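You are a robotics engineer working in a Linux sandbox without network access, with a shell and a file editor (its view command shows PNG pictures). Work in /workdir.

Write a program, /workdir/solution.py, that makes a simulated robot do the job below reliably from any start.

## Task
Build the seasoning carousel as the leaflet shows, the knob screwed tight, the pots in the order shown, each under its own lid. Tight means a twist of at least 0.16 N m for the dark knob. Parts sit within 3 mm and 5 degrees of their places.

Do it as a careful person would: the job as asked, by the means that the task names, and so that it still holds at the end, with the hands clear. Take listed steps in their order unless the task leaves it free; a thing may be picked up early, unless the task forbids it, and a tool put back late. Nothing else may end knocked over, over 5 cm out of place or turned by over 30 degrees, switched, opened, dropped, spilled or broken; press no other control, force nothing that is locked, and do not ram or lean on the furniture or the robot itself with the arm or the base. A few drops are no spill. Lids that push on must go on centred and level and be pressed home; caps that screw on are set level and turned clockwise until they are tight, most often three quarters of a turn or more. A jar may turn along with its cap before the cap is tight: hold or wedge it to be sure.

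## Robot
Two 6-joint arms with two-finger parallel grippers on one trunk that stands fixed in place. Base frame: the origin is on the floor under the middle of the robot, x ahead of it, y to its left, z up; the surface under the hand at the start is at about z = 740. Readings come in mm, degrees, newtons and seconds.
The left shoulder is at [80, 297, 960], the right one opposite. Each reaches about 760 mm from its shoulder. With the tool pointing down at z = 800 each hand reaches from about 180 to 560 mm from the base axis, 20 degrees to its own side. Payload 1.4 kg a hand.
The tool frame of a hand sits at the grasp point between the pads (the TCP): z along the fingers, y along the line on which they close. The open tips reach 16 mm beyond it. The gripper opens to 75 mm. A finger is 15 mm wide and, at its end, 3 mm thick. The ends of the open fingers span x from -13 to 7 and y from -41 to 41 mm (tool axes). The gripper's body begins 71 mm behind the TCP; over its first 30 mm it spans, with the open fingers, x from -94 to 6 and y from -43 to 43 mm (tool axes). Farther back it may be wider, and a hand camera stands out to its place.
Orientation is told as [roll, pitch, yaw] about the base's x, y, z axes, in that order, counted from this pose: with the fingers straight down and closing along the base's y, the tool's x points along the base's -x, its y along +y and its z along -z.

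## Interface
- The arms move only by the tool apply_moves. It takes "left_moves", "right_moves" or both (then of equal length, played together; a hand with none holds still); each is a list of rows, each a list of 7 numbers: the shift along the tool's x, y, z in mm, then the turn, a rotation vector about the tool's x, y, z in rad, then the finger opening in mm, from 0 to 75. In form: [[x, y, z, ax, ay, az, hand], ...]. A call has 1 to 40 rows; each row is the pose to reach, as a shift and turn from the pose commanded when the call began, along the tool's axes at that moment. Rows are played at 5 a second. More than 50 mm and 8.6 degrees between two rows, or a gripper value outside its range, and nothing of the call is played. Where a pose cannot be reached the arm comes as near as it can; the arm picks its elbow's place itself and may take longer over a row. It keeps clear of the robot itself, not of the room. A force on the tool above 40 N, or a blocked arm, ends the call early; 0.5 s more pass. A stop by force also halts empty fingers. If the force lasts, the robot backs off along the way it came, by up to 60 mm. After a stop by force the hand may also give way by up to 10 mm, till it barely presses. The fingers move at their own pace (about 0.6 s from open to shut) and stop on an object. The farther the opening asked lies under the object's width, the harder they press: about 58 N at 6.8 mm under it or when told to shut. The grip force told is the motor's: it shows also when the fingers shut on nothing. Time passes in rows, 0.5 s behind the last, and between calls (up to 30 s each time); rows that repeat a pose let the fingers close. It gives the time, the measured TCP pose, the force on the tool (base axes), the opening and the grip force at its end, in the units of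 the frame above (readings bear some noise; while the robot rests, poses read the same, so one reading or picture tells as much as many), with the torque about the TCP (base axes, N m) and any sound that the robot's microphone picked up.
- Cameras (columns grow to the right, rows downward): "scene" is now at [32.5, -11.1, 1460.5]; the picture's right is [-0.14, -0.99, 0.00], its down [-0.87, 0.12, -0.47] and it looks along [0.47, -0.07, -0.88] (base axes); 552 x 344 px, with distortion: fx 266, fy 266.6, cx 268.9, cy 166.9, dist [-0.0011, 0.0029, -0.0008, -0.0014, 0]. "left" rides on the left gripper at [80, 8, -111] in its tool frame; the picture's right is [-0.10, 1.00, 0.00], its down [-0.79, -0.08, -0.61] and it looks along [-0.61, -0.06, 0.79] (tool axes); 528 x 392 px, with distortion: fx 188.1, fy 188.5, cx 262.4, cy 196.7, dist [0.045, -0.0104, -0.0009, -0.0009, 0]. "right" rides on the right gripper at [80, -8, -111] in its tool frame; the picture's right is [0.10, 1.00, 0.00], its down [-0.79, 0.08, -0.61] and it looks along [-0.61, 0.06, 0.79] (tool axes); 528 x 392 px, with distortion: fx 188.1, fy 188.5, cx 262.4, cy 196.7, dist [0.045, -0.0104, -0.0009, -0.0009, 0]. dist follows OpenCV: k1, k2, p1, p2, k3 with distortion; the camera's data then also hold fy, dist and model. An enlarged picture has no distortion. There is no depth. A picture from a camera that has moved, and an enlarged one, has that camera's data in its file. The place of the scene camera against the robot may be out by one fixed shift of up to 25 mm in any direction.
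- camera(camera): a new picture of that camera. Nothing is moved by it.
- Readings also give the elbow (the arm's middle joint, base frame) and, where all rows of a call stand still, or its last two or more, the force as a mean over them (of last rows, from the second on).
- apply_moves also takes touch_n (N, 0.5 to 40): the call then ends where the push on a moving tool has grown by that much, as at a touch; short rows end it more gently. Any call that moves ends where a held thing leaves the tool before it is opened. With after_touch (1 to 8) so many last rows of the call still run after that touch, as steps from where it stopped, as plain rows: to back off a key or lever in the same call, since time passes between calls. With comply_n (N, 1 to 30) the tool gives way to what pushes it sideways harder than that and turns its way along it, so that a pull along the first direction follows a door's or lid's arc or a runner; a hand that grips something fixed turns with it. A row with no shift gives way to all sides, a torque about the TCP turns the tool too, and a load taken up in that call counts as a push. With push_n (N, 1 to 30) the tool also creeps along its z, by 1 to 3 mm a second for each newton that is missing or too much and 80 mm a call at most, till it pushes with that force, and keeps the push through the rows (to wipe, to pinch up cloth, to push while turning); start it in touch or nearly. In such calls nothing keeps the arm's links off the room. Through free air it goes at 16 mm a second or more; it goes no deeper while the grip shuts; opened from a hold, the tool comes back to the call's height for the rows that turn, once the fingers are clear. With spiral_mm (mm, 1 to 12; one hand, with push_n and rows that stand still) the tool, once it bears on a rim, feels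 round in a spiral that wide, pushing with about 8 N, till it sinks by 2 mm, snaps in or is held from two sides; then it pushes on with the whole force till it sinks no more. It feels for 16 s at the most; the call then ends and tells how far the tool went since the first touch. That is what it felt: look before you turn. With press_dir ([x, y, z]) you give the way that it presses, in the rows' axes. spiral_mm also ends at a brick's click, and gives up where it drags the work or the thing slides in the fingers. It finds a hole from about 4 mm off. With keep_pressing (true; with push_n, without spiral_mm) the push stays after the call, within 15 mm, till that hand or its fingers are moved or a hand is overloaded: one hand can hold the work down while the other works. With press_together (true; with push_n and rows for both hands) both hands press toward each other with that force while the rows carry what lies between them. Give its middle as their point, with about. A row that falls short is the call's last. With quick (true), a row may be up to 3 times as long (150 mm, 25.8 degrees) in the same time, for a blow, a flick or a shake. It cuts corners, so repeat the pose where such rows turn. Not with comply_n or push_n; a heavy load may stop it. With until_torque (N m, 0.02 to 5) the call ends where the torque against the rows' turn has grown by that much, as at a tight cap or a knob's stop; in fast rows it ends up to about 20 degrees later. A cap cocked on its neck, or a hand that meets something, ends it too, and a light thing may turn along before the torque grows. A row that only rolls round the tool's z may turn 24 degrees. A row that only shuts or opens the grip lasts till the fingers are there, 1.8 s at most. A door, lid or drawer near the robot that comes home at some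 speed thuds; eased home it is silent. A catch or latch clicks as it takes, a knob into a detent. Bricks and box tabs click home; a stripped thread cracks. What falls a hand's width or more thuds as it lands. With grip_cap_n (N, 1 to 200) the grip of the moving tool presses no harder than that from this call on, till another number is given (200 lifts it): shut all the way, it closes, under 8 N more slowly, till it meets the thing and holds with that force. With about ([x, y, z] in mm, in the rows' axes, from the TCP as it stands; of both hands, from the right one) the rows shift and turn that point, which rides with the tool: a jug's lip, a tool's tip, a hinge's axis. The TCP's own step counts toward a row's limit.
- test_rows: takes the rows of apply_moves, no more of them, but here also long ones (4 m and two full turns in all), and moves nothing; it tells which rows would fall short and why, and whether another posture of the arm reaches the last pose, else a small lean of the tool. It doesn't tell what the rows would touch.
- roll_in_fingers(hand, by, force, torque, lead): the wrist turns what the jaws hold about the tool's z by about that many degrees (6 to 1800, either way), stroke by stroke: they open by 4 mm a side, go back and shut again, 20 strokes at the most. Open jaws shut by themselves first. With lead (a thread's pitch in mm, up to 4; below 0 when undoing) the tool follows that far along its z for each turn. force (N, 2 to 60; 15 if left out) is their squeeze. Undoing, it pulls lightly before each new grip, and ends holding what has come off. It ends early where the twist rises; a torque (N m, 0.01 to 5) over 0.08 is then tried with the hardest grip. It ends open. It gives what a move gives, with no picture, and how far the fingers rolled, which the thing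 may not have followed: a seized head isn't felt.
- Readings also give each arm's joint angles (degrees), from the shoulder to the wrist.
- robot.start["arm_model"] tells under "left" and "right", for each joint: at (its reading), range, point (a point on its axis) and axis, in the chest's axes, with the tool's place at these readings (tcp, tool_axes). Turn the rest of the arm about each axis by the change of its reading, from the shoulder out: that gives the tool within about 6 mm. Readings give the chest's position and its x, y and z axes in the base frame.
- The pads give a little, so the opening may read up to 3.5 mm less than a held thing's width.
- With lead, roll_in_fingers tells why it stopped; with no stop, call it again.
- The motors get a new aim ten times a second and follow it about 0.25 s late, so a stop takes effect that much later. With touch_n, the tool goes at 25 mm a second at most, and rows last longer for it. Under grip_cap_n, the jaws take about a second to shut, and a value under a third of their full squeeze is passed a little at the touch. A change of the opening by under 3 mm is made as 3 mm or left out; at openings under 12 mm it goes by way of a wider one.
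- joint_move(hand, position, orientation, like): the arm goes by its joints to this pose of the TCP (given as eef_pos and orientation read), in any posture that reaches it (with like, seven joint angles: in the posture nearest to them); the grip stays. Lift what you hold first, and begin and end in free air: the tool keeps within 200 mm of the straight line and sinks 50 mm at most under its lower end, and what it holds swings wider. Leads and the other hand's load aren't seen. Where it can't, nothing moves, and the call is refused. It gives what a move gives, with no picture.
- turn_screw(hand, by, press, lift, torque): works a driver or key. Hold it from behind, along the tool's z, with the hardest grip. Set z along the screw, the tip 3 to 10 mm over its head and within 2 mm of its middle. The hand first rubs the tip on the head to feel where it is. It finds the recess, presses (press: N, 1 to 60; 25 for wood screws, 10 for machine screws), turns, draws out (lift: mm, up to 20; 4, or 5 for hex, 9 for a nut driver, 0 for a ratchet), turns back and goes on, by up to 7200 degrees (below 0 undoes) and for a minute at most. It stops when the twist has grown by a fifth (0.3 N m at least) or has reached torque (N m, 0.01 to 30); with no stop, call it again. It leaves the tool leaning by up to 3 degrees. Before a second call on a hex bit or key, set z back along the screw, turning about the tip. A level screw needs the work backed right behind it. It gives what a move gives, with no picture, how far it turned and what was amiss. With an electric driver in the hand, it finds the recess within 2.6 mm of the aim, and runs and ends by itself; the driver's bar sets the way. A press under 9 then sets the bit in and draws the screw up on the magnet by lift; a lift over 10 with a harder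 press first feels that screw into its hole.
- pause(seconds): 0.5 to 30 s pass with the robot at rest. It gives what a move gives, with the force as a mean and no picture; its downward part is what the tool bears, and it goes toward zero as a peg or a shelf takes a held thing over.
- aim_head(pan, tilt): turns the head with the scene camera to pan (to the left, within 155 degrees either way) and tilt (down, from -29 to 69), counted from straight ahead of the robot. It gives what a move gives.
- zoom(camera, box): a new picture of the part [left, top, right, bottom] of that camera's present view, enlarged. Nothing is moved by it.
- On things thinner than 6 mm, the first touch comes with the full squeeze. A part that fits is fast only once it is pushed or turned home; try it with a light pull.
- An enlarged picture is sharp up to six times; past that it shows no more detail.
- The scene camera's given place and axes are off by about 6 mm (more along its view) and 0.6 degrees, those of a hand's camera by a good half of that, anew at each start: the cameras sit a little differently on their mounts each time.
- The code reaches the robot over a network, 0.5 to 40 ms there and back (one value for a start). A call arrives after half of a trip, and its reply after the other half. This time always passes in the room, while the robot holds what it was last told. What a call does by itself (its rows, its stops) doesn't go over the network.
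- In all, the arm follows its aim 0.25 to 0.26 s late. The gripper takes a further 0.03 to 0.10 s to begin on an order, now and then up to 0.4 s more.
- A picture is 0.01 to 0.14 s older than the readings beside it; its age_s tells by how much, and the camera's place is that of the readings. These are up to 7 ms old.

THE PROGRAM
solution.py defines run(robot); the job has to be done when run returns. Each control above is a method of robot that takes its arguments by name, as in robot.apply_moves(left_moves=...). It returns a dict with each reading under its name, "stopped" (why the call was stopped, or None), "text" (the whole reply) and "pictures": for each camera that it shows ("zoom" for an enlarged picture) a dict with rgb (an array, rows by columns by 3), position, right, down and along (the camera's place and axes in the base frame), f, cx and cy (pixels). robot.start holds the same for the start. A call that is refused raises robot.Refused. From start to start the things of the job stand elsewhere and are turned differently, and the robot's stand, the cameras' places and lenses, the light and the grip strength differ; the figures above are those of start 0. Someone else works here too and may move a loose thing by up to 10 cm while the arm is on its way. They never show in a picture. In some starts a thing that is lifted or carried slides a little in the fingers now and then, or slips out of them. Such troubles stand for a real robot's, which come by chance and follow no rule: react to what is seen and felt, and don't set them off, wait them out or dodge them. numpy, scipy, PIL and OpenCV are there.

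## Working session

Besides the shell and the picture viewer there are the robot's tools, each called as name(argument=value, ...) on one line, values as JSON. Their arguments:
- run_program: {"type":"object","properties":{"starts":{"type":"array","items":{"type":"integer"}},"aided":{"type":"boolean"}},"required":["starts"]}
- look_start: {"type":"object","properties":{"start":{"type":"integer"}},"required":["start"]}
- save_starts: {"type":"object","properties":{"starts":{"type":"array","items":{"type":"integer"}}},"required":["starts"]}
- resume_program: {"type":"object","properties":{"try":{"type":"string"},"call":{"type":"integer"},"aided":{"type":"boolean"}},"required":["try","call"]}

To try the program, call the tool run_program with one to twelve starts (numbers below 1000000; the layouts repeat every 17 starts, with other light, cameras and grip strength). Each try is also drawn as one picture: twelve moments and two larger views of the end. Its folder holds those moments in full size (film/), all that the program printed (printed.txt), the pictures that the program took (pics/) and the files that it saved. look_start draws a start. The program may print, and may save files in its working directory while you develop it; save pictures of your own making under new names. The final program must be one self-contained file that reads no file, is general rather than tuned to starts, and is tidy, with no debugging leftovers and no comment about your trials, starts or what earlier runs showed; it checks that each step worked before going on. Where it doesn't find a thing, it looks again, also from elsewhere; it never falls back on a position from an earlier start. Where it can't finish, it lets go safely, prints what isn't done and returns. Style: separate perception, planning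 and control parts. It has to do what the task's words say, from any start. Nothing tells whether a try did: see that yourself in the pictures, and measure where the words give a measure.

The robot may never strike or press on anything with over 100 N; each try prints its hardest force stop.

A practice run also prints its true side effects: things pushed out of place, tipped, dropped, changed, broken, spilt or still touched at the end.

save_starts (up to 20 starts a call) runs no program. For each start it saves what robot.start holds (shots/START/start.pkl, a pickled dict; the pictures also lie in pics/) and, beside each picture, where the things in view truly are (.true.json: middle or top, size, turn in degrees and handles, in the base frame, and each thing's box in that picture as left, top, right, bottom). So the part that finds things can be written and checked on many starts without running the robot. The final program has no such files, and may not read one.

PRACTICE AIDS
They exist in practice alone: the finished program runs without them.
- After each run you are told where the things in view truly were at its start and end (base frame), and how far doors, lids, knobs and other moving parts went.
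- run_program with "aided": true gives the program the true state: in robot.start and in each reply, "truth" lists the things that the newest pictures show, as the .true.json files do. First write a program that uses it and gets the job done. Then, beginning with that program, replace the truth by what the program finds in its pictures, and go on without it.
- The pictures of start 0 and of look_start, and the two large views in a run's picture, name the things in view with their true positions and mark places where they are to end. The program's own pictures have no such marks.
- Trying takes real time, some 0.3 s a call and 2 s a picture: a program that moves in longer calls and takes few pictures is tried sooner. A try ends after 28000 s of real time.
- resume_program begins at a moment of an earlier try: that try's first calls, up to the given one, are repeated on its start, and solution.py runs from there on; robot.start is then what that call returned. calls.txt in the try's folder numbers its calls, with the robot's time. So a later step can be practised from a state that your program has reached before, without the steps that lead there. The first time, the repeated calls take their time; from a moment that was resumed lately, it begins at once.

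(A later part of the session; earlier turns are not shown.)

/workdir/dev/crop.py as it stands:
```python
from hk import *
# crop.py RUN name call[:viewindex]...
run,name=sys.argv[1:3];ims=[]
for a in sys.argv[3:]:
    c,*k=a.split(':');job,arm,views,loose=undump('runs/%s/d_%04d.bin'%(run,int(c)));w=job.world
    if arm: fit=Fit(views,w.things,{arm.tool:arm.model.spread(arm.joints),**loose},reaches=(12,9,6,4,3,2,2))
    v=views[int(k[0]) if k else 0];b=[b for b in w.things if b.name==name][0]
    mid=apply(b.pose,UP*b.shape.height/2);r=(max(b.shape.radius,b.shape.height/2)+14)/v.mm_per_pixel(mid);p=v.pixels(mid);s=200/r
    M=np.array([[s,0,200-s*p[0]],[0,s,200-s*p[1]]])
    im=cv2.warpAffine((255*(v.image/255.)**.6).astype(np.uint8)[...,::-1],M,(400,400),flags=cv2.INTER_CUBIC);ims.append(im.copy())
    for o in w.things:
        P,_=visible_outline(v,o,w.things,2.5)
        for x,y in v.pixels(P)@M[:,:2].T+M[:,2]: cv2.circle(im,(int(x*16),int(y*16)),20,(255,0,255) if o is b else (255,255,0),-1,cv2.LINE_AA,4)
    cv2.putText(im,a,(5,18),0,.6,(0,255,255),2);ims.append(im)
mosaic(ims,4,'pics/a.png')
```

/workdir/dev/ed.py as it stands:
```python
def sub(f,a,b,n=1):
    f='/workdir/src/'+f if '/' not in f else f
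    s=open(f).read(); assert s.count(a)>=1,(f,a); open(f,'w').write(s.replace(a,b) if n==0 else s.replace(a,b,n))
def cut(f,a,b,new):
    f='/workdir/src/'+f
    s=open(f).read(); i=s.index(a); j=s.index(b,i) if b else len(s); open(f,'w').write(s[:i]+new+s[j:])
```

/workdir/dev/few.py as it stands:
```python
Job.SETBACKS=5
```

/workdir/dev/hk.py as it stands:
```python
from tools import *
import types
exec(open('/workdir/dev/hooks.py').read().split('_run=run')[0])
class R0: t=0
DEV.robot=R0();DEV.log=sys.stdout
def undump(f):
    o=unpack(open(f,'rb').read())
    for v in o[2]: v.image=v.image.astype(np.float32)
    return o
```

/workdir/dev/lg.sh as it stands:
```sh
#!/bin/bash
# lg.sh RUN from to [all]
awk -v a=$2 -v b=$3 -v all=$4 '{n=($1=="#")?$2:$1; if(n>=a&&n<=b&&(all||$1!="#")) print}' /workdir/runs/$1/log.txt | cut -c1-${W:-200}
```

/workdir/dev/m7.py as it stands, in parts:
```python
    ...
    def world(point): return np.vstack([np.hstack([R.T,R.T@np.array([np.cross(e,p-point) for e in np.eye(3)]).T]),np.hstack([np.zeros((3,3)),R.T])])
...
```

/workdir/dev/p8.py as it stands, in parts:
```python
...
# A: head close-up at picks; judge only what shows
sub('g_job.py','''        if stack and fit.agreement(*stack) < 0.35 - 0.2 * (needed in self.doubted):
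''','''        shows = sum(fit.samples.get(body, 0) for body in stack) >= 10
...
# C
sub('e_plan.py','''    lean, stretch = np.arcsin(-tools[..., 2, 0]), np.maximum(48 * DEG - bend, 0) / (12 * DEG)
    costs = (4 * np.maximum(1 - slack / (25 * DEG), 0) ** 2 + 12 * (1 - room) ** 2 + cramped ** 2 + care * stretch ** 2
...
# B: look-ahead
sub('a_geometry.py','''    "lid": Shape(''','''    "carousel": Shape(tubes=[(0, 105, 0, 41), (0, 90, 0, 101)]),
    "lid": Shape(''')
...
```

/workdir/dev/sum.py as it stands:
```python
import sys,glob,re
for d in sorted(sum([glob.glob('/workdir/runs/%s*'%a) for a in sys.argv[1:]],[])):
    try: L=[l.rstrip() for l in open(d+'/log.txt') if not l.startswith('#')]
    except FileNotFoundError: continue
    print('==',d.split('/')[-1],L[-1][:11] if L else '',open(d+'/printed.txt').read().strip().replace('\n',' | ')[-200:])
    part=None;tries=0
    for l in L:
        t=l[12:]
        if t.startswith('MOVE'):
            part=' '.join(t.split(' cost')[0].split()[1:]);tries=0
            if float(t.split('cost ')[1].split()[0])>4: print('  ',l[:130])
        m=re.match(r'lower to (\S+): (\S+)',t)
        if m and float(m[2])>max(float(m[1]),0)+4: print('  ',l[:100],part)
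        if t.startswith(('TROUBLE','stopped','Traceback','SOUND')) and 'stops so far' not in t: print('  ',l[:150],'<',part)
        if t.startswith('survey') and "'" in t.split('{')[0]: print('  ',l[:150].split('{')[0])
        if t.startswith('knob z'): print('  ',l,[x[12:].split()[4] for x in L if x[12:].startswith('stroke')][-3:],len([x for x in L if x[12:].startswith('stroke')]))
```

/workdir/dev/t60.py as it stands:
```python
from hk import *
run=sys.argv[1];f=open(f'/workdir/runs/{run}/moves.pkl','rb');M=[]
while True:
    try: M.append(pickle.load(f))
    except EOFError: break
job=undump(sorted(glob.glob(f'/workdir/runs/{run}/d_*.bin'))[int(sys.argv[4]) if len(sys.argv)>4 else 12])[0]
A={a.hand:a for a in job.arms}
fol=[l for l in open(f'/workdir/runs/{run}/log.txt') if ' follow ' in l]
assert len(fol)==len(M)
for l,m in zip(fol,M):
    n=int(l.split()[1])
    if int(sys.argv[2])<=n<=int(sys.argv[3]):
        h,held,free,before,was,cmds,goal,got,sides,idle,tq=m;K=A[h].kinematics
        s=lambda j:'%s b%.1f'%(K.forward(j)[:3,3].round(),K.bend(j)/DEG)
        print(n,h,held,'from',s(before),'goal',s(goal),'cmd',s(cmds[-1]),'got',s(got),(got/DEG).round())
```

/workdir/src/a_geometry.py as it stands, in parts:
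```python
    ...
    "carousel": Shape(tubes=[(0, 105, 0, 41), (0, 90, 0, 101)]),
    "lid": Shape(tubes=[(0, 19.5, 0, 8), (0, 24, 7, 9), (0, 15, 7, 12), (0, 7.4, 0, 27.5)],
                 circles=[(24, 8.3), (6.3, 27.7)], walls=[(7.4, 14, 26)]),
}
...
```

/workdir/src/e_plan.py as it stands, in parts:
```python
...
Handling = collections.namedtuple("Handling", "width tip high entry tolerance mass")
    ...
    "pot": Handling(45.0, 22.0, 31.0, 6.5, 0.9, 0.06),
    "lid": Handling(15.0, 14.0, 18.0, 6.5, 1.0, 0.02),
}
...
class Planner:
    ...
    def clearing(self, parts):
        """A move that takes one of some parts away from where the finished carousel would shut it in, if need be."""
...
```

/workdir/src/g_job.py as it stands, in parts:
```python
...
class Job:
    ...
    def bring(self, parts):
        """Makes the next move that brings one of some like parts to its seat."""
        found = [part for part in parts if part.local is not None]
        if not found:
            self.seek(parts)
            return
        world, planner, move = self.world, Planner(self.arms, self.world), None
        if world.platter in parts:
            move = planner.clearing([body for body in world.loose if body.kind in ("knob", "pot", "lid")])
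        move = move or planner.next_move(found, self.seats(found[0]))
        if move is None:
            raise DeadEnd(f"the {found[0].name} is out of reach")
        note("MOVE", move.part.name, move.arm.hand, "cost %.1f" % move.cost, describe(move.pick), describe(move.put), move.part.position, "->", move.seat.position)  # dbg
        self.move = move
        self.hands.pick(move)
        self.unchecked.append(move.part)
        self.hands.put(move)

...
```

View /workdir/pics/a.png

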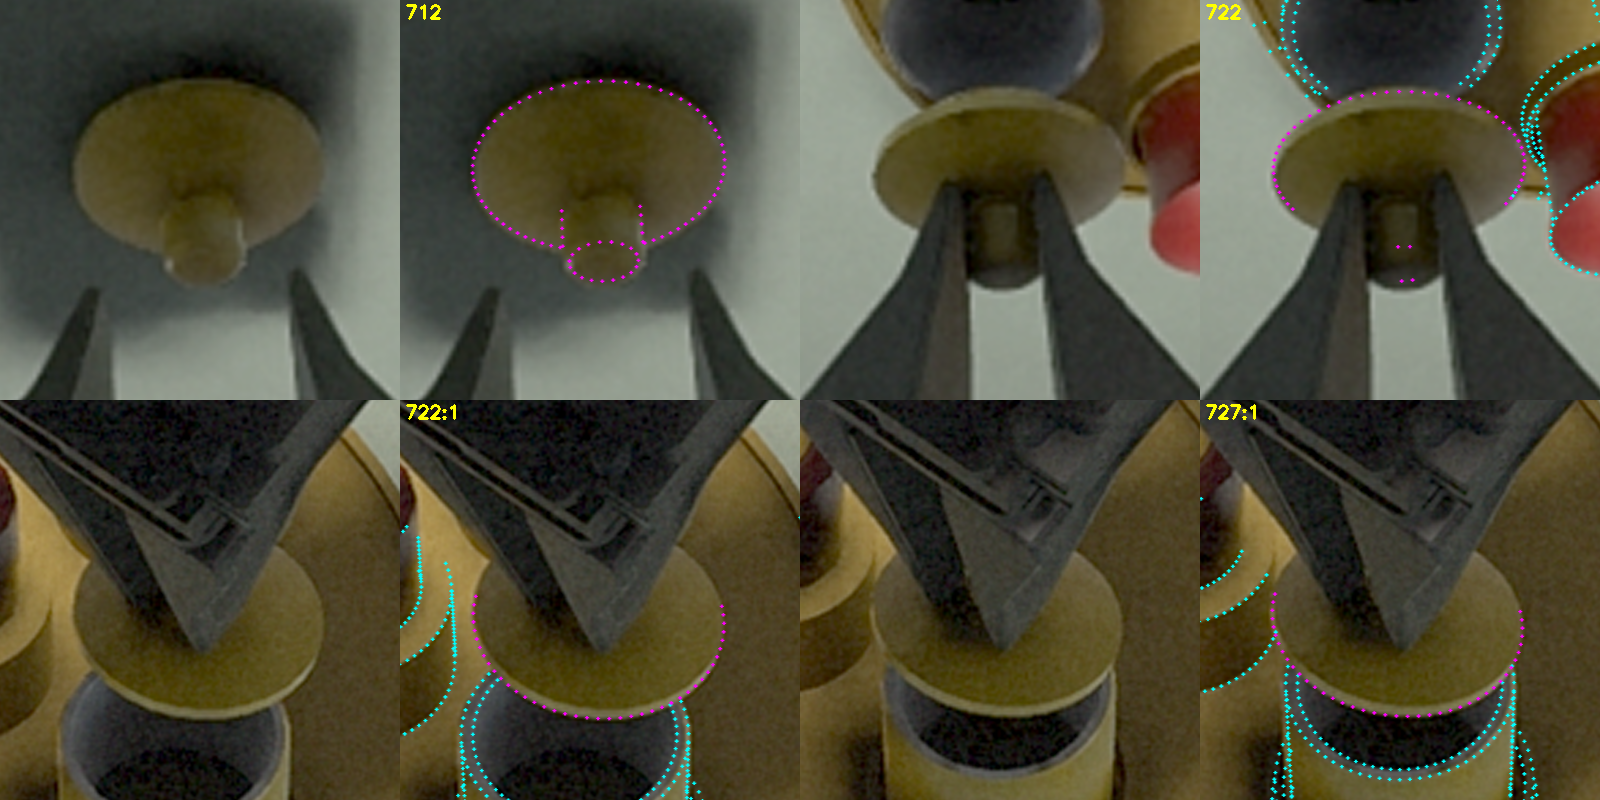

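```bash
cd /workdir; python dev/crop.py 034_start92 'red lid' 74 77 112 114 >/dev/null
```

```text
(no output)
```

View /workdir/pics/a.png

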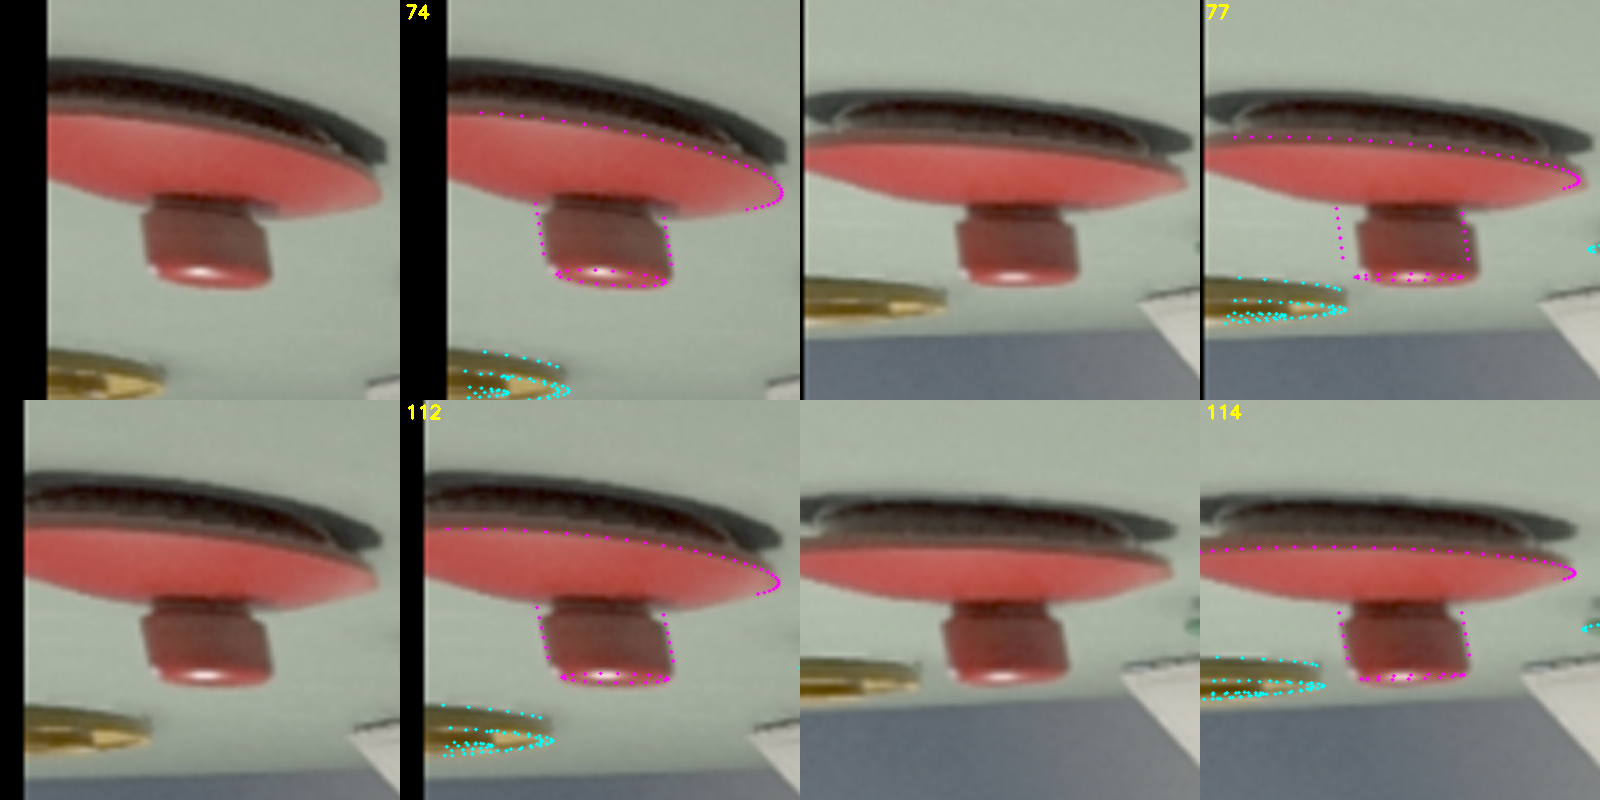

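```bash
cd /workdir; cat > dev/p9.py <<'EOF'
from ed import *
sub('e_plan.py','"lid": Handling(15.0, 14.0, 18.0','"lid": Handling(15.0, 16.3, 18.0')
sub('a_geometry.py','(0, 15, 7, 12), (0, 7.4, 0, 27.5)]','(0, 15, 7, 13), (0, 7.4, 0, 27.5)]')
sub('a_geometry.py','walls=[(7.4, 14, 26)]','walls=[(7.4, 16, 26)]')
sub('g_job.py','''            move = planner.clearing([body for body in world.loose if body.kind in ("knob", "pot", "lid")])
''','''            move = planner.clearing([body for body in world.loose
                                     if body.kind in ("knob", "pot", "lid") and body not in self.unchecked])
''')
EOF
cd dev && python p9.py && cd .. && python build.py extra=dev/few.py
```

```text
2309 lines
```

run_program(starts=[66,109,63,82,69,67])

```text
start 66: the program ran to its end; ended at 1058 s after 729 calls; force stops 0; side effects: none; picture: runs/035_start66/film.png
truly, at the start (base frame, mm): brass bush middle [459.0, -52.0, 766.0], turned 163.0 degrees; ball cage middle [700.0, 311.0, 752.0], turned 15.0 degrees; steel ball middle [330.0, 358.0, 750.0], turned -156.0 degrees; steel ball middle [499.0, 553.0, 750.0], turned 1.0 degrees; steel ball middle [325.0, 17.0, 750.0], turned -84.0 degrees; steel ball middle [378.0, 203.0, 750.0], turned 0.0 degrees; steel ball middle [271.0, 302.0, 750.0], turned 30.0 degrees; steel ball middle [620.0, 460.0, 750.0], turned -29.0 degrees; steel ball middle [364.0, 153.0, 750.0], turned 75.0 degrees; steel ball middle [390.0, -24.0, 750.0], turned 43.0 degrees; gold platter middle [685.0, -50.0, 756.0], turned -90.0 degrees; red pot middle [324.0, -374.0, 761.0], turned 4.0 degrees; red lid middle [640.0, 114.0, 754.0], turned 96.0 degrees; green pot middle [521.0, -54.0, 761.0], turned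 101.0 degrees; green lid middle [486.0, -239.0, 754.0], turned -173.0 degrees; blue pot middle [323.0, -156.0, 761.0], turned -4.0 degrees
truly, at the end (base frame, mm): gold platter middle [505.0, 100.0, 788.0], turned -95.0 degrees; red pot middle [548.0, 49.0, 799.0], turned 103.0 degrees; red lid middle [549.0, 48.0, 827.0], turned 83.0 degrees; green pot middle [557.0, 142.0, 799.0], turned 96.0 degrees; green lid middle [557.0, 142.0, 827.0], turned -143.0 degrees; blue pot middle [463.0, 150.0, 799.0], turned 32.0 degrees; blue lid middle [463.0, 150.0, 827.0], turned 177.0 degrees; yellow pot middle [455.0, 58.0, 799.0], turned 39.0 degrees; yellow lid middle [456.0, 58.0, 827.0], turned -144.0 degrees; dark knob middle [505.0, 100.0, 824.0], turned -153.0 degrees
The carousel is built.
calls 729 pics 271 cpu 137

start 109: the program ran to its end; ended at 1124 s after 785 calls; force stops 0; side effects: none; picture: runs/035_start109/film.png
truly, at the start (base frame, mm): brass bush middle [272.0, -105.0, 766.0], turned 92.0 degrees; ball cage middle [699.0, 86.0, 752.0], turned 174.0 degrees; steel ball middle [610.0, 205.0, 750.0], turned -132.0 degrees; steel ball middle [481.0, 216.0, 750.0], turned -163.0 degrees; steel ball middle [646.0, -255.0, 750.0], turned -178.0 degrees; steel ball middle [305.0, 173.0, 750.0], turned 164.0 degrees; steel ball middle [303.0, 32.0, 750.0], turned 149.0 degrees; steel ball middle [403.0, -65.0, 750.0], turned 153.0 degrees; steel ball middle [353.0, 235.0, 750.0], turned 60.0 degrees; steel ball middle [332.0, 81.0, 750.0], turned -8.0 degrees; gold platter middle [639.0, -432.0, 756.0], turned 172.0 degrees; red pot middle [550.0, -615.0, 761.0], turned 52.0 degrees; red lid middle [638.0, -58.0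, 754.0], turned -36.0 degrees; green pot middle [319.0, -169.0, 761.0], turned 36.0 degrees; green lid middle [733.0, -142.0, 754.0], turned -71.0 degrees; blue pot middle [382.0, -338.0, 761.0], turned -54.0 degrees
truly, at the end (base frame, mm): ball cage middle [504.0, -201.0, 768.0], turned 150.0 degrees; steel ball middle [561.0, -185.0, 762.0], turned 157.0 degrees; steel ball middle [476.0, -251.0, 762.0], turned 173.0 degrees; steel ball middle [448.0, -216.0, 762.0], turned 104.0 degrees; gold platter middle [506.0, -201.0, 788.0], turned 176.0 degrees; red pot middle [550.0, -251.0, 799.0], turned 80.0 degrees; red lid middle [550.0, -252.0, 827.0], turned -57.0 degrees; green pot middle [556.0, -157.0, 799.0], turned 14.0 degrees; green lid middle [556.0, -158.0, 827.0], turned -94.0 degrees; blue pot middle [463.0, -151.0, 799.0], turned -14.0 degrees; blue lid middle [464.0, -152.0, 827.0], turned 66.0 degrees; yellow pot middle [457.0, -244.0, 799.0], turned -110.0 degrees; yellow lid middle [458.0, -243.0, 827.0], turned 21.0 degrees; dark knob middle [505.0, -201.0, 824.0], turned 72.0 degrees
The carousel is built.
calls 785 pics 293 cpu 154

start 63: the program ran to its end; ended at 1092 s after 775 calls; force stops 0; side effects: none; picture: runs/035_start63/film.png
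truly, at the start (base frame, mm): brass bush middle [478.0, 130.0, 766.0], turned -51.0 degrees; ball cage middle [700.0, 163.0, 752.0], turned -77.0 degrees; steel ball middle [461.0, 453.0, 750.0], turned -35.0 degrees; steel ball middle [542.0, 313.0, 750.0], turned -151.0 degrees; steel ball middle [547.0, 153.0, 750.0], turned 105.0 degrees; steel ball middle [419.0, -132.0, 750.0], turned -17.0 degrees; steel ball middle [632.0, 282.0, 750.0], turned 159.0 degrees; steel ball middle [553.0, 471.0, 750.0], turned -49.0 degrees; steel ball middle [373.0, 143.0, 750.0], turned 11.0 degrees; steel ball middle [584.0, 286.0, 750.0], turned -90.0 degrees; gold platter middle [688.0, -144.0, 756.0], turned -90.0 degrees; red pot middle [396.0, -287.0, 761.0], turned 170.0 degrees; red lid middle [689.0, -395.0, 754.0], turned 61.0 degrees; green pot middle [300.0, -33.0, 761.0], turned 64.0 degrees; green lid middle [254.0, -341.0, 754.0], turned 14.0 degrees; blue pot middle [293.0, -199.0, 761.0], turned -86.0 degrees
truly, at the end (base frame, mm): brass bush middle [506.0, 0.0, 778.0], turned -65.0 degrees; gold platter middle [506.0, 0.0, 788.0], turned -93.0 degrees; red pot middle [551.0, -48.0, 799.0], turned -164.0 degrees; red lid middle [551.0, -48.0, 827.0], turned 100.0 degrees; green pot middle [555.0, 45.0, 799.0], turned 63.0 degrees; green lid middle [556.0, 46.0, 827.0], turned 73.0 degrees; blue pot middle [462.0, 50.0, 799.0], turned -109.0 degrees; blue lid middle [462.0, 51.0, 827.0], turned -34.0 degrees; yellow pot middle [457.0, -43.0, 799.0], turned -174.0 degrees; yellow lid middle [457.0, -42.0, 827.0], turned -63.0 degrees; dark knob middle [505.0, 0.0, 824.0], turned 102.0 degrees
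The carousel is built.
calls 775 pics 281 cpu 137

start 82: the program ran to its end; ended at 1018 s after 725 calls; force stops 0; side effects: none; picture: runs/035_start82/film.png
truly, at the start (base frame, mm): brass bush middle [689.0, -75.0, 766.0], turned -156.0 degrees; ball cage middle [709.0, 55.0, 752.0], turned 172.0 degrees; steel ball middle [408.0, 42.0, 750.0], turned -104.0 degrees; steel ball middle [347.0, -41.0, 750.0], turned 172.0 degrees; steel ball middle [336.0, -152.0, 750.0], turned 45.0 degrees; steel ball middle [368.0, 170.0, 750.0], turned -51.0 degrees; steel ball middle [604.0, 239.0, 750.0], turned 151.0 degrees; steel ball middle [576.0, 38.0, 750.0], turned 131.0 degrees; steel ball middle [481.0, 371.0, 750.0], turned 37.0 degrees; steel ball middle [558.0, 117.0, 750.0], turned 5.0 degrees; gold platter middle [685.0, -250.0, 756.0], turned -90.0 degrees; red pot middle [289.0, -224.0, 761.0], turned -83.0 degrees; red lid middle [512.0, -230.0, 754.0], turned -165.0 degrees; green pot middle [459.0, -429.0, 761.0], turned -31.0 degrees; green lid middle [385.0, -550.0, 754.0], turned -16.0 degrees; blue pot middle [260.0, -342.0, 761.0], turned -31.0 degrees
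truly, at the end (base frame, mm): brass bush middle [505.0, -100.0, 778.0], turned -156.0 degrees; ball cage middle [505.0, -99.0, 768.0], turned 172.0 degrees; steel ball middle [470.0, -53.0, 762.0], turned -117.0 degrees; steel ball middle [458.0, -134.0, 762.0], turned 153.0 degrees; steel ball middle [447.0, -91.0, 762.0], turned -66.0 degrees; steel ball middle [562.0, -107.0, 762.0], turned 58.0 degrees; steel ball middle [540.0, -146.0, 762.0], turned 109.0 degrees; steel ball middle [513.0, -42.0, 762.0], turned -13.0 degrees; steel ball middle [550.0, -64.0, 762.0], turned -26.0 degrees; gold platter middle [506.0, -100.0, 788.0], turned -91.0 degrees; red pot middle [552.0, -146.0, 799.0], turned -150.0 degrees; red lid middle [552.0, -146.0, 827.0], turned 161.0 degrees; green pot middle [553.0, -53.0, 799.0], turned 7.0 degrees; green lid middle [554.0, -53.0, 827.0], turned 54.0 degrees; blue pot middle [460.0, -53.0, 799.0], turned 91.0 degrees; blue lid middle [460.0, -53.0, 827.0], turned -45.0 degrees
The carousel is built.
calls 725 pics 266 cpu 136

start 69: the program ran to its end; ended at 1238 s after 855 calls; force stops 0; side effects: none; picture: runs/035_start69/film.png
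truly, at the start (base frame, mm): brass bush middle [489.0, 136.0, 766.0], turned 113.0 degrees; ball cage middle [674.0, 195.0, 752.0], turned -92.0 degrees; steel ball middle [373.0, 156.0, 750.0], turned -81.0 degrees; steel ball middle [343.0, 293.0, 750.0], turned -86.0 degrees; steel ball middle [424.0, 152.0, 750.0], turned -87.0 degrees; steel ball middle [341.0, 96.0, 750.0], turned -18.0 degrees; steel ball middle [749.0, 347.0, 750.0], turned 50.0 degrees; steel ball middle [419.0, 112.0, 750.0], turned 52.0 degrees; steel ball middle [374.0, 35.0, 750.0], turned 83.0 degrees; steel ball middle [488.0, 469.0, 750.0], turned 171.0 degrees; gold platter middle [685.0, -150.0, 756.0], turned -90.0 degrees; red pot middle [311.0, -58.0, 761.0], turned -131.0 degrees; red lid middle [697.0, 29.0, 754.0], turned -44.0 degrees; green pot middle [421.0, -132.0, 761.0], turned -13.0 degrees; green lid middle [518.0, -314.0, 754.0], turned 170.0 degrees; blue pot middle [450.0, -266.0, 761.0], turned -4.0 degrees
truly, at the end (base frame, mm): gold platter middle [505.0, 0.0, 788.0], turned -92.0 degrees; red pot middle [551.0, -48.0, 799.0], turned -145.0 degrees; red lid middle [549.0, -49.0, 832.0], turned -13.0 degrees; green pot middle [554.0, 46.0, 799.0], turned 0.0 degrees; green lid middle [555.0, 46.0, 827.0], turned -161.0 degrees; blue pot middle [460.0, 49.0, 799.0], turned 38.0 degrees; blue lid middle [459.0, 48.0, 827.0], turned -121.0 degrees; yellow pot middle [458.0, -44.0, 799.0], turned 28.0 degrees; yellow lid middle [458.0, -43.0, 827.0], turned 33.0 degrees; dark knob middle [505.0, 0.0, 824.0], turned -109.0 degrees
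Gave up: the red lid isn't to be seen. Not done: red lid.
calls 855 pics 322 cpu 164

start 67: the program ran to its end; ended at 1025 s after 721 calls; force stops 0; side effects: none; picture: runs/035_start67/film.png
truly, at the start (base frame, mm): brass bush middle [276.0, 605.0, 766.0], turned -66.0 degrees; ball cage middle [705.0, 424.0, 752.0], turned 96.0 degrees; steel ball middle [332.0, 281.0, 750.0], turned 57.0 degrees; steel ball middle [358.0, 339.0, 750.0], turned 70.0 degrees; steel ball middle [486.0, 347.0, 750.0], turned 14.0 degrees; steel ball middle [337.0, 131.0, 750.0], turned 154.0 degrees; steel ball middle [778.0, 243.0, 750.0], turned -45.0 degrees; steel ball middle [386.0, 158.0, 750.0], turned 179.0 degrees; gold platter middle [691.0, 67.0, 756.0], turned -91.0 degrees; red pot middle [322.0, -153.0, 761.0], turned -121.0 degrees; red lid middle [635.0, -97.0, 754.0], turned 32.0 degrees; green pot middle [389.0, 22.0, 761.0], turned -4.0 degrees; green lid middle [672.0, 231.0, 754.0], turned -165.0 degrees; blue pot middle [519.0, -188.0, 761.0], turned 94.0 degrees; blue lid middle [481.0, 44.0, 754.0], turned 1.0 degrees; yellow pot middle [473.0, -116.0, 761.0], turned -66.0 degrees
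truly, at the end (base frame, mm): gold platter middle [505.0, 199.0, 788.0], turned -91.0 degrees; red pot middle [552.0, 152.0, 799.0], turned -83.0 degrees; red lid middle [552.0, 152.0, 827.0], turned 52.0 degrees; green pot middle [553.0, 246.0, 799.0], turned 29.0 degrees; green lid middle [554.0, 245.0, 827.0], turned -142.0 degrees; blue pot middle [459.0, 247.0, 799.0], turned 135.0 degrees; blue lid middle [459.0, 247.0, 827.0], turned 21.0 degrees; yellow pot middle [459.0, 154.0, 799.0], turned -32.0 degrees; yellow lid middle [459.0, 153.0, 827.0], turned 147.0 degrees; dark knob middle [505.0, 200.0, 824.0], turned -125.0 degrees
The carousel is built.
calls 721 pics 274 cpu 144
```

```bash
cd /workdir; python dev/sum.py 035; n=$(grep -n "MOVE red lid" runs/035_start69/log.txt | head -1 | cut -d: -f2 | awk '{print $1}'); dev/lg.sh 035_start69 $n $((n+62)) | grep -v "verify" | cut -c1-210
```

```text
== 035_start109  785 1123.5 The carousel is built. | calls 785 pics 293 cpu 154
     85  123.9 MOVE cage left cost 8.3 -20/54 -50/54 [705.67  80.04 740.  ] -> [ 508.02 -202.89  756.74]
    104  156.5 TROUBLE the left arm was held up on its way < cage left
    125  178.9 MOVE cage left cost 11.1 -20/57 -40/57 [702.07  85.23 740.  ] -> [ 507.82 -203.71  756.74]
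    539  872.6 knob z -0.2 2 ['0.50', '0.61', '0.53'] 18
== 035_start63  775 1091.6 The carousel is built. | calls 775 pics 281 cpu 137
    270  373.2 MOVE knob right cost 6.0 40/54 60/54 [705.7 -14.4 740. ] -> [349.5  45.  740. ]
    330  457.1 TROUBLE the green pot isn't where it was < knob right
    341  463.1 survey, lost ['green pot'] missing []
    525  815.4 knob z -0.5 2 ['0.38', '0.47', '0.39'] 23
== 035_start66  729 1057.2 The carousel is built. | calls 729 pics 271 cpu 137
    304  431.0 SOUND ["right hand out of reach, approached as far as the arm can: row 1 (row 1: the arm can't take that pose from this posture; short by  < platter right
    308  437.9 SOUND ['right hand out of reach, approached as far as the arm can: row 22 (row 22: joint 4 at its end (1 is at the shoulder); short by 29. < platter right
    309  438.6 TROUBLE the right arm was held up on its way < platter right
    468  751.6 knob z 0.6 2 ['0.47', '0.41', '0.37'] 19
    525  830.5 TROUBLE the yellow pot isn't where it was < yellow pot right
    536  835.8 survey, lost ['yellow pot'] missing []
== 035_start67  721 1024.4 The carousel is built. | calls 721 pics 274 cpu 144
    228  326.8 MOVE ball 8 left cost 6.9 -32/43 -20/18 [784.62 247.51 740.  ] -> [484.56 253.43 752.08]
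    230  332.1 TROUBLE the ball 8 isn't where it was < ball 8 left
    241  338.4 MOVE ball 8 left cost 6.9 -32/43 -20/18 [784.6  248.77 740.  ] -> [484.23 253.35 752.08]
    337  454.5 lower to -2.0: 5.8 [-3.34  0.52] [2.5, -0.6, 7.4] knob left
    474  759.2 knob z -0.1 2 ['0.49', '0.42', '0.48'] 18
== 035_start69  855 1237.5 Gave up: the red lid isn't to be seen. Not done: red lid. | calls 855 pics 322 cpu 164
    482  799.8 knob z -0.3 2 ['0.36', '0.45', '0.45'] 24
    656 1008.1 TROUBLE the red lid isn't home < red lid left
    763 1116.5 survey, lost ['red lid'] missing ['red lid']
    809 1176.9 survey, lost ['red lid'] missing ['red lid']
    855 1237.5 survey, lost ['red lid'] missing ['red lid']
    855 1237.5 TROUBLE the red lid isn't to be seen < yellow lid right
== 035_start82  725 1017.5 The carousel is built. | calls 725 pics 266 cpu 136
    481  765.2 knob z -0.3 2 ['0.30', '0.44', '0.39'] 20
 625  961.0 look 0.81 909 |  1.26 [ 0.68 -0.06  0.54  0.05  0.01 -0.08] | green lid 0.82 [ 1.59 -0.66  0.37  0.38  1.36 -0.66] | green pot 0.70 [ 0.53 -0.57  0.09 -0.02  0.04 -0.66] | platter 0.67 [ 0
 625  961.0 seated green lid [1.05 0.64 0.27] tilt 1.4
 625  961.0 MOVE red lid left cost 2.8 -40/57 -20/57 [697.38  35.39 740.  ] -> [551.72 -40.97 813.71]
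 629  974.7 look 0.73 455 |  1.03 [ 0.18  1.05 -0.09  0.05 -0.03 -0.02] | red lid 0.73 [-1.05 -0.04  0.    0.   -0.   -0.  ]
 632  977.3 look 0.73 470 |  0.93 [-0.17  0.47  0.24  0.01  0.02 -0.04] | red lid 0.75 [ 0.1   0.01 -0.    0.    0.   -0.  ]
 636  985.8 grasp off [ 0.14 -0.38  1.96]
 637  987.5 width 13.6 43.3 [-0.28 -0.42  1.  ]
 640  990.7 look 0.78 767 |  1.10 [ 0.67 -0.49  0.14  0.    0.02  0.12] | red lid 0.83 [ 0.68 -1.33 -0.25 -0.35 -0.25 -0.07] | red pot 0.85 [ 0.22 -0.48 -0.3   0.05  0.14  0.05] | platter 0.75 [-0.04 
 640  990.7 align 24 [-3.15  0.87 -8.91] tilt 9.7
 643  992.8 searched red lid 0.47 0.39 7.6
 643  992.8 slide 16 32 of 51 [  4.12  -3.38 -18.76]
 643  992.8 look 0.74 700 |  0.31 [-0.01 -0.05 -0.02 -0.    0.03 -0.02] | red lid 0.62 [  4.    -3.37 -18.75  -0.11  -0.11   0.01] | red pot 0.77 [ 0.07 -0.12 -0.24  0.07  0.04  0.01] | platter 0.70 [
 643  992.8 align 5 [  1.44  -0.11 -18.34] tilt 9.3
 648  998.3 searched red lid 0.54 0.21 7.1
 648  998.3 slide 16 35 of 64 [  2.94  -2.35 -17.27]
 648  998.3 look 0.77 718 |  1.66 [ 0.95  0.02  0.7  -0.04  0.03  0.01] | red lid 0.55 [  3.44  -2.65 -18.54  -0.02  -0.17   0.04] | red pot 0.76 [ 0.07  0.05 -0.08  0.02  0.01  0.02] | platter 0.77 [
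 648  998.3 align 5 [  1.18   0.45 -17.  ] tilt 8.4
 649 1001.1 dipped [ 0.45 -0.43  1.79] [1.2, -0.1, -2.9]
 650 1002.7 forward [ 1.66 -2.25  5.03] [-7.2, 5.1, 0.1]
 651 1004.6 lower to -2.0: -0.6 [ 0.11 -0.12] [4.9, -3.9, -1.0]
 656 1008.1 look 0.80 543 |  1.82 [ 1.18 -0.56  0.68  0.16  0.02  0.1 ] | red lid 0.62 [ 0.72 -2.26 -1.53 -2.49  4.49 -0.24] | red pot 0.87 [-0.11  0.02  0.   -0.06  0.12 -0.24] | platter 0.82 [-0.03 
 656 1008.1 seated red lid [ 1.5  -1.92 -1.53] tilt 5.1
 656 1008.1 TROUBLE the red lid isn't home
 667 1014.0 loose red lid 0.47
 667 1014.0 survey, lost [] missing []
 667 1014.0 MOVE red lid right cost 0.7 20/42 30/42 [554.32 -42.43 811.57] -> [551.99 -41.28 813.1 ]
 670 1021.5 look 0.73 1079 |  1.11 [ 0.31 -0.95  0.16 -0.03 -0.04  0.09] | red lid 0.58 [-0.14  0.66  0.02  0.01  0.   -0.09]
 676 1027.7 look 0.74 1085 |  1.18 [ 0.63  0.2   0.1  -0.11  0.04 -0.03] | red lid 0.56 [-0.18  0.19 -0.01  0.    0.   -0.05]
 678 1031.0 grasp off [0.46 0.49 1.56]
 679 1032.1 width 13.4 38.0 [0.51 0.33 1.02]
 682 1034.1 look 0.75 1116 |  1.66 [ 0.05  1.92  0.43  0.02  0.04 -0.09] | red lid 0.61 [-2.84  1.78  0.65 -0.17 -0.09  0.04] | red pot 0.75 [-0.65 -2.48 -0.05 -0.09 -0.02 -1.21] | platter 0.75 [-0.19
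 682 1034.1 align 24 [-2.98  2.24 -1.2 ] tilt 9.2
 685 1036.2 look 0.76 1190 |  0.96 [-0.19  1.   -0.2  -0.   -0.   -0.04] | red lid 0.59 [-0.27  0.9   0.5  -0.07 -0.01  0.03] | red pot 0.74 [ 0.08 -0.19 -0.03 -0.14 -0.   -0.01] | platter 0.75 [ 0.  
 685 1036.2 align 5 [-1.37 -0.35  1.14] tilt 9.2
```

```bash
cd /workdir; python dev/crop.py 035_start69 'red lid' 640 640:1 643 643:1 648 648:1 656:1 682:1 >/dev/null; dev/lg.sh 035_start69 640 648 1 | grep follow | cut -c1-200; cd dev; python t60.py 035_start69 638 651
```

```text
#   641  992.8 follow left 4 miss [-0.08  0.13 -0.06 -0.17 -0.15  0.03] sides [ 0.86  1.    0.44 -1.    1.    1.  ] lead [ 0.15  0.79 -0.1  -1.15  0.47  0.39] F [-1.8, 1.8, 1.3]
#   644  995.6 follow left 5 miss [-0.   -0.01  0.03 -0.74 -0.35  0.09] sides [ 0.27 -1.    0.37  1.    0.77  1.  ] lead [ 0.14 -1.44 -0.06 -0.19  0.11  0.46] F [4.4, -3.0, -1.9]
#   645  997.0 follow left 4 miss [-0.01  0.35 -0.34  0.84 -0.21 -0.3 ] sides [ 0.24 -1.    0.41 -1.   -1.    1.  ] lead [ 0.13 -1.09 -0.41 -0.29 -0.5   0.16] F [4.4, -4.0, -2.1]
#   646  998.3 follow left 4 miss [-0.05 -0.    0.07 -0.17 -0.23 -0.06] sides [ 0.18 -0.68 -0.12  1.   -1.   -1.  ] lead [ 0.08 -1.09 -0.34  0.21 -0.65 -0.33] F [0.7, -2.0, -2.2]
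638 left lid from [689.  29. 779.] b35.0 goal [544. -51. 887.] b59.1 cmd [543. -52. 877.] b59.7 got [541. -50. 879.] b59.8 [ 39.  46.  74.  14. 104.  12.]
641 left lid from [541. -50. 879.] b59.8 goal [544. -51. 869.] b59.8 cmd [545. -53. 865.] b59.7 got [543. -50. 869.] b59.8 [ 39.  47.  74.  13. 105.  12.]
644 left lid from [543. -50. 869.] b59.8 goal [542. -49. 887.] b59.8 cmd [542. -50. 901.] b59.7 got [540. -47. 886.] b59.8 [ 39.  45.  74.  15. 105.  12.]
645 left lid from [540. -47. 886.] b59.8 goal [542. -50. 887.] b59.8 cmd [545. -55. 905.] b59.7 got [543. -50. 891.] b60.1 [ 39.  45.  74.  14. 105.  13.]
646 left lid from [543. -50. 891.] b60.1 goal [541. -50. 889.] b60.1 cmd [541. -53. 902.] b59.7 got [541. -49. 889.] b60.0 [ 39.  45.  74.  15. 104.  12.]
649 left lid from [541. -49. 889.] b60.1 goal [541. -49. 897.] b58.2 cmd [544. -53. 917.] b57.2 got [541. -50. 898.] b58.2 [ 39.  44.  72.  17. 104.  12.]
650 left lid from [541. -50. 898.] b58.2 goal [545. -51. 895.] b56.5 cmd [547. -53. 893.] b55.5 got [545. -52. 896.] b56.2 [ 39.  46.  70.  18. 104.  12.]
651 left lid from [545. -52. 896.] b56.2 goal [532. -46. 888.] b76.0 cmd [533. -49. 902.] b76.3 got [532. -46. 888.] b76.1 [ 40.  39.  90.  -4. 107.  10.]
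```

View /workdir/pics/a.png

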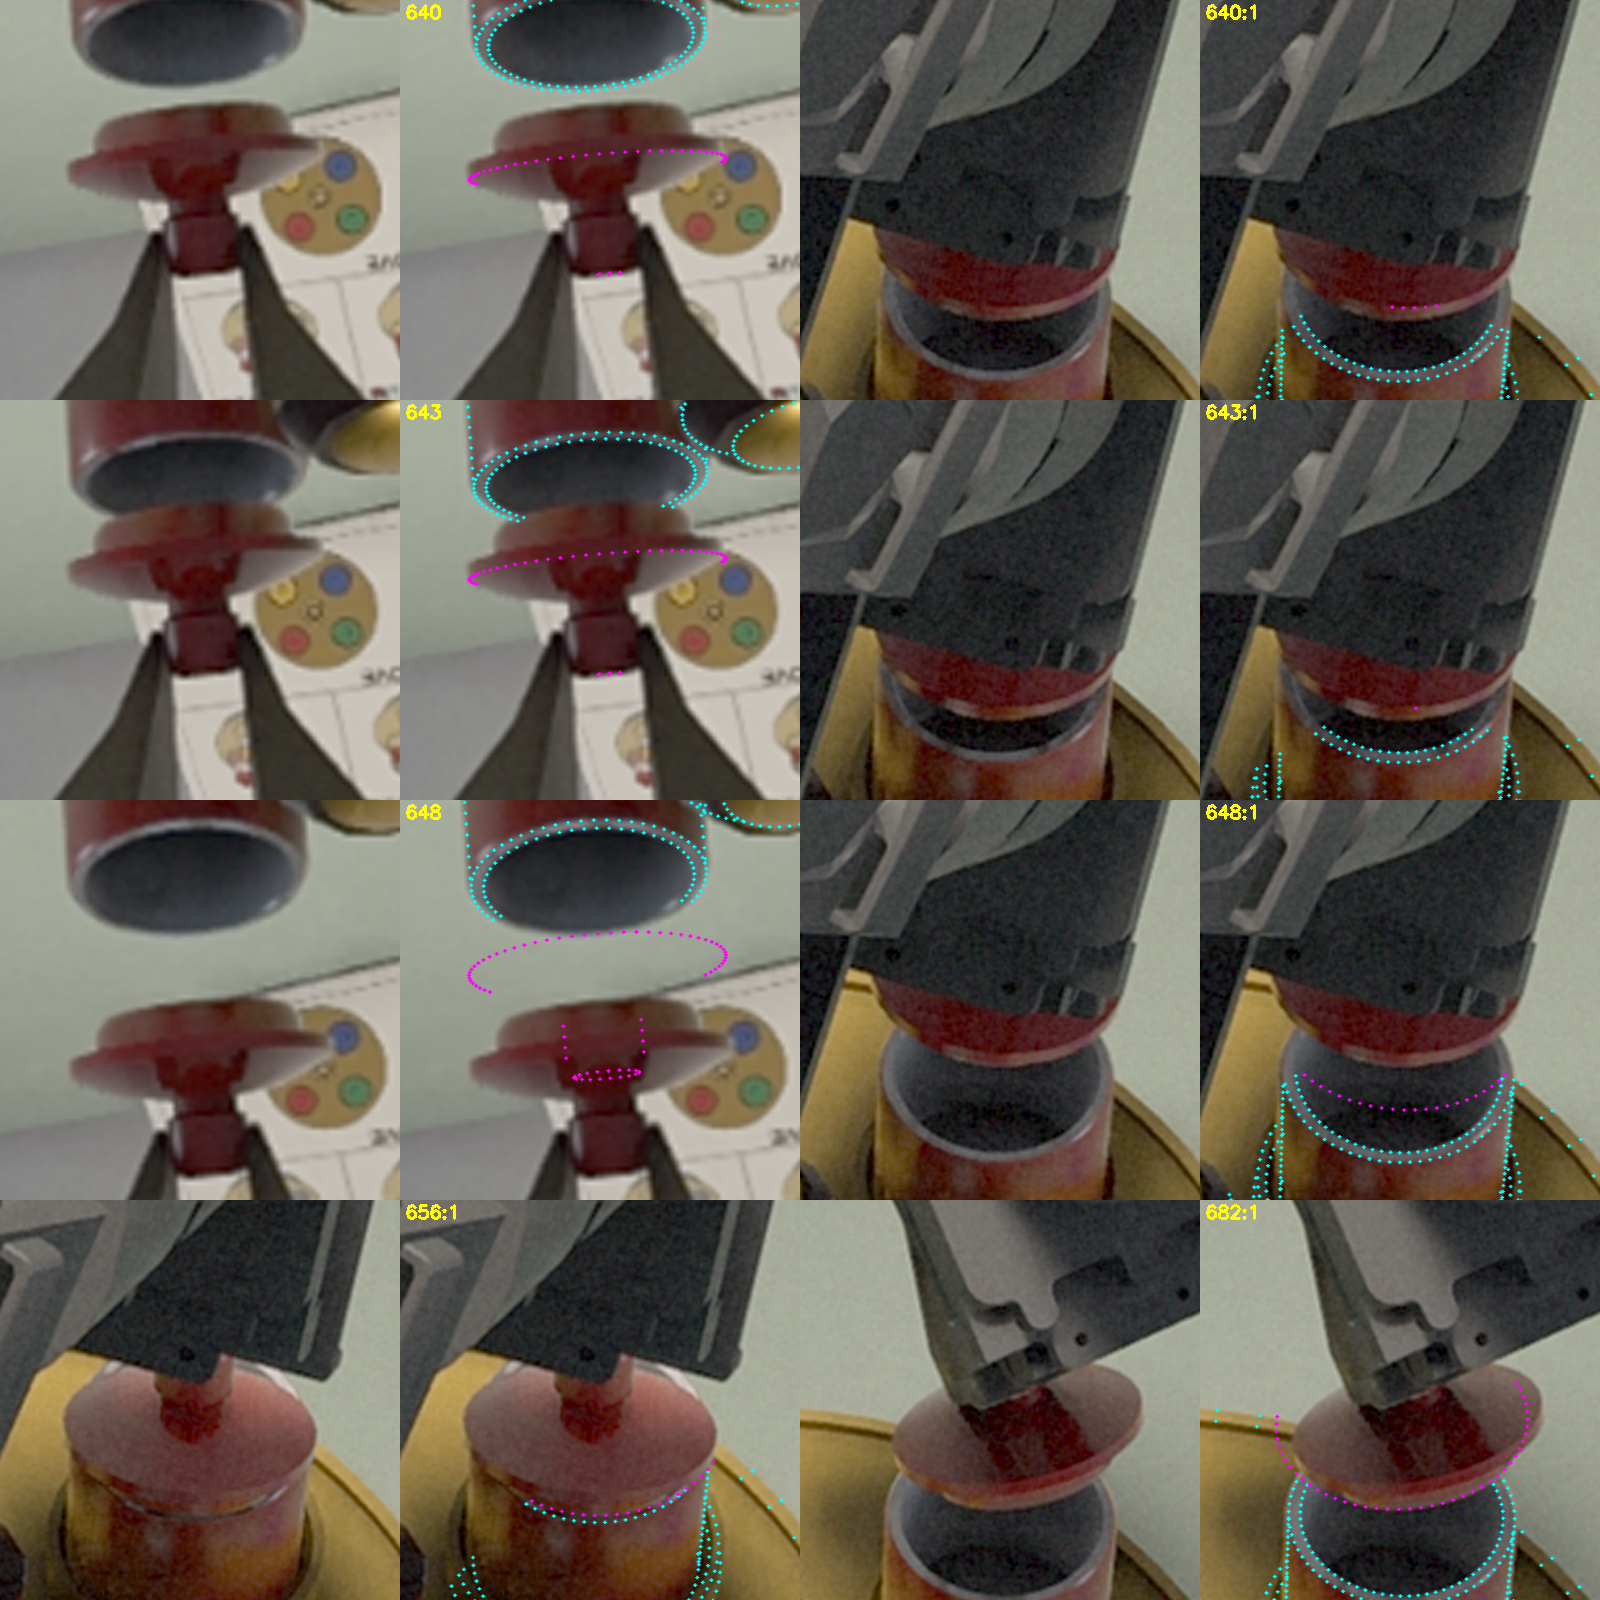

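```bash
cd /workdir; dev/lg.sh 035_start66 296 312 1 | grep -v "verify\|watch\|hole\|look" | cut -c1-520; cd dev; python t60.py 035_start66 296 312; python t60.py 035_start109 95 106; cd ..; sed -n 101,106p runs/035_start109/calls.txt; ls runs/035_start109/film
```

```text
#   296  422.1 follow right 3 miss [-0.02 -0.2   0.04 -0.29 -0.29 -0.5 ] sides [ 0.45  1.    1.   -0.54 -1.    1.  ] lead [-0.05 -0.49 -0.57 -3.49  0.06  0.23] F [-0.3, -0.9, -1.1]
#   297  423.5 follow right 4 miss [-0.03 -0.01 -0.13 -0.14 -0.29 -0.39] sides [ 0.4   0.88  1.   -1.   -1.   -1.  ] lead [-0.07 -0.5  -0.69 -3.59 -0.12 -0.47] F [0.0, -0.4, -1.7]
 299  423.5 align 5 [-0.51 -0.51 -3.31] tilt 0.7
#   300  425.6 follow right 4 miss [ 0.08  0.08 -0.16 -0.26  0.75  0.22] sides [ 0.26  1.    1.   -1.   -1.   -1.  ] lead [-0.01 -0.26 -0.75 -3.72  0.6  -0.27] F [-3.2, -2.8, 0.4]
 300  425.6 lower to 26.0: 24.6 [-2.37 -0.57] [-3.2, -2.8, 0.4]
#   301  427.1 follow right 5 miss [-0.02 -0.1  -0.17  0.3   0.02 -0.07] sides [ 1.  1.  1. -1.  1.  1.] lead [ 0.08 -0.44 -0.75 -3.17  1.07  0.35] F [-1.9, -1.9, -1.9]
 301  427.1 lower to 8.0: 6.8 [-0.78 -0.43] [-1.9, -1.9, -1.9]
#   302  428.5 follow right 4 miss [ 0.    0.21 -0.01  0.02  0.1   0.13] sides [ 0.93  1.    1.   -1.    1.   -1.  ] lead [ 0.08 -0.13 -0.59 -3.44  1.12 -0.16] F [-2.0, -2.9, 0.7]
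 302  428.5 lower to -2.0: 0.0 [-0.15  0.09] [-2.0, -2.9, 0.7]
 304  431.0 SOUND ["right hand out of reach, approached as far as the arm can: row 1 (row 1: the arm can't take that pose from this posture; short by 0.0 mm and 5.0 degrees)"]
#   305  432.5 follow right 5 miss [  0.33  -3.17   9.15 -10.72   0.02   0.08] sides [-1.   -1.   -1.    1.    1.   -0.15] lead [ -0.04  -4.39   8.42 -10.33   0.9    0.15] F [0.1, 0.7, -2.3]
 307  432.5 seated platter [ 0.01  0.1  -0.19] tilt 0.3
#   307  432.5 checkpoint
 308  437.9 SOUND ['right hand out of reach, approached as far as the arm can: row 22 (row 22: joint 4 at its end (1 is at the shoulder); short by 29.0 mm and 7.0 degrees)']
 309  438.6 TROUBLE the right arm was held up on its way
#   310  440.3 follow right 5 miss [-0.04  1.09  0.12  0.11  0.21  0.24] sides [-1. -1.  1. -1. -1. -1.] lead [-0.13  0.07  0.47 -0.47 -0.42 -0.02] F [2.6, -2.5, 3.3]
296 right platter from [505.  93. 835.] b65.6 goal [504.  93. 833.] b65.8 cmd [514. 103. 849.] b65.2 got [503.  92. 831.] b65.8 [ 46.  50.  80.   4. 112.  18.]
297 right platter from [503.  92. 831.] b65.8 goal [504.  93. 832.] b65.8 cmd [515. 103. 850.] b65.2 got [503.  92. 831.] b65.9 [ 46.  50.  80.   4. 112.  18.]
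300 right platter from [503.  92. 830.] b66.0 goal [503.  93. 822.] b66.4 cmd [514. 103. 838.] b65.9 got [502.  92. 821.] b66.6 [ 46.  51.  80.   2. 112.  18.]
301 right platter from [502.  92. 821.] b66.6 goal [503.  93. 804.] b67.2 cmd [514. 102. 821.] b66.6 got [503.  93. 803.] b67.3 [ 47.  53.  81.  -1. 112.  18.]
302 right platter from [503.  93. 803.] b67.3 goal [503.  93. 794.] b67.4 cmd [515. 102. 811.] b66.8 got [503.  93. 796.] b67.4 [ 47.  54.  81.  -2. 112.  18.]
305 right None from [504.  92. 795.] b67.4 goal [504.  91. 829.] b66.1 cmd [511.  90. 846.] b65.3 got [508.  91. 831.] b56.9 [ 46.  53.  71.  14. 112.  17.]
310 right None from [ 196. -492. 1037.] b76.5 goal [ 118. -507. 1002.] b86.6 cmd [ 119. -507. 1004.] b86.9 got [ 118. -507. 1006.] b86.4 [-75.  -1. 100.  83.  91.   4.]
98 left None from [701.  87. 769.] b21.9 goal [707.  86. 756.] b17.1 cmd [705.  87. 747.] b16.3 got [710.  85. 759.] b16.9 [18. 83. 31. 17. 89. -1.]
99 left None from [710.  85. 759.] b16.9 goal [706.  87. 756.] b16.9 cmd [702.  88. 745.] b16.3 got [707.  87. 753.] b15.3 [18. 84. 29. 19. 89. -1.]
100 left None from [707.  87. 753.] b15.3 goal [706.  87. 749.] b16.3 cmd [706.  87. 746.] b16.7 got [711.  86. 758.] b17.6 [18. 83. 31. 16. 89. -1.]
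101 left None from [711.  86. 758.] b17.6 goal [706.  87. 749.] b17.6 cmd [703.  87. 741.] b16.7 got [707.  87. 749.] b16.8 [18. 84. 31. 17. 89. -1.]
105 left cage from [ 543. -115.  812.] b29.6 goal [696.  97. 771.] b31.5 cmd [703.  97. 775.] b30.3 got [696.  99. 769.] b31.0 [17. 75. 45. 12. 88. -2.]
101 148.2 s apply_moves
102 150.0 s apply_moves
103 155.7 s apply_moves
104 156.5 s joint_move
105 162.1 s apply_moves
106 162.1 s camera
00_0s.png
01_56s.png
02_92s.png
03_134s.png
04_199s.png
05_288s.png
06_356s.png
07_493s.png
08_687s.png
09_856s.png
10_1003s.png
11_1124s.png
```

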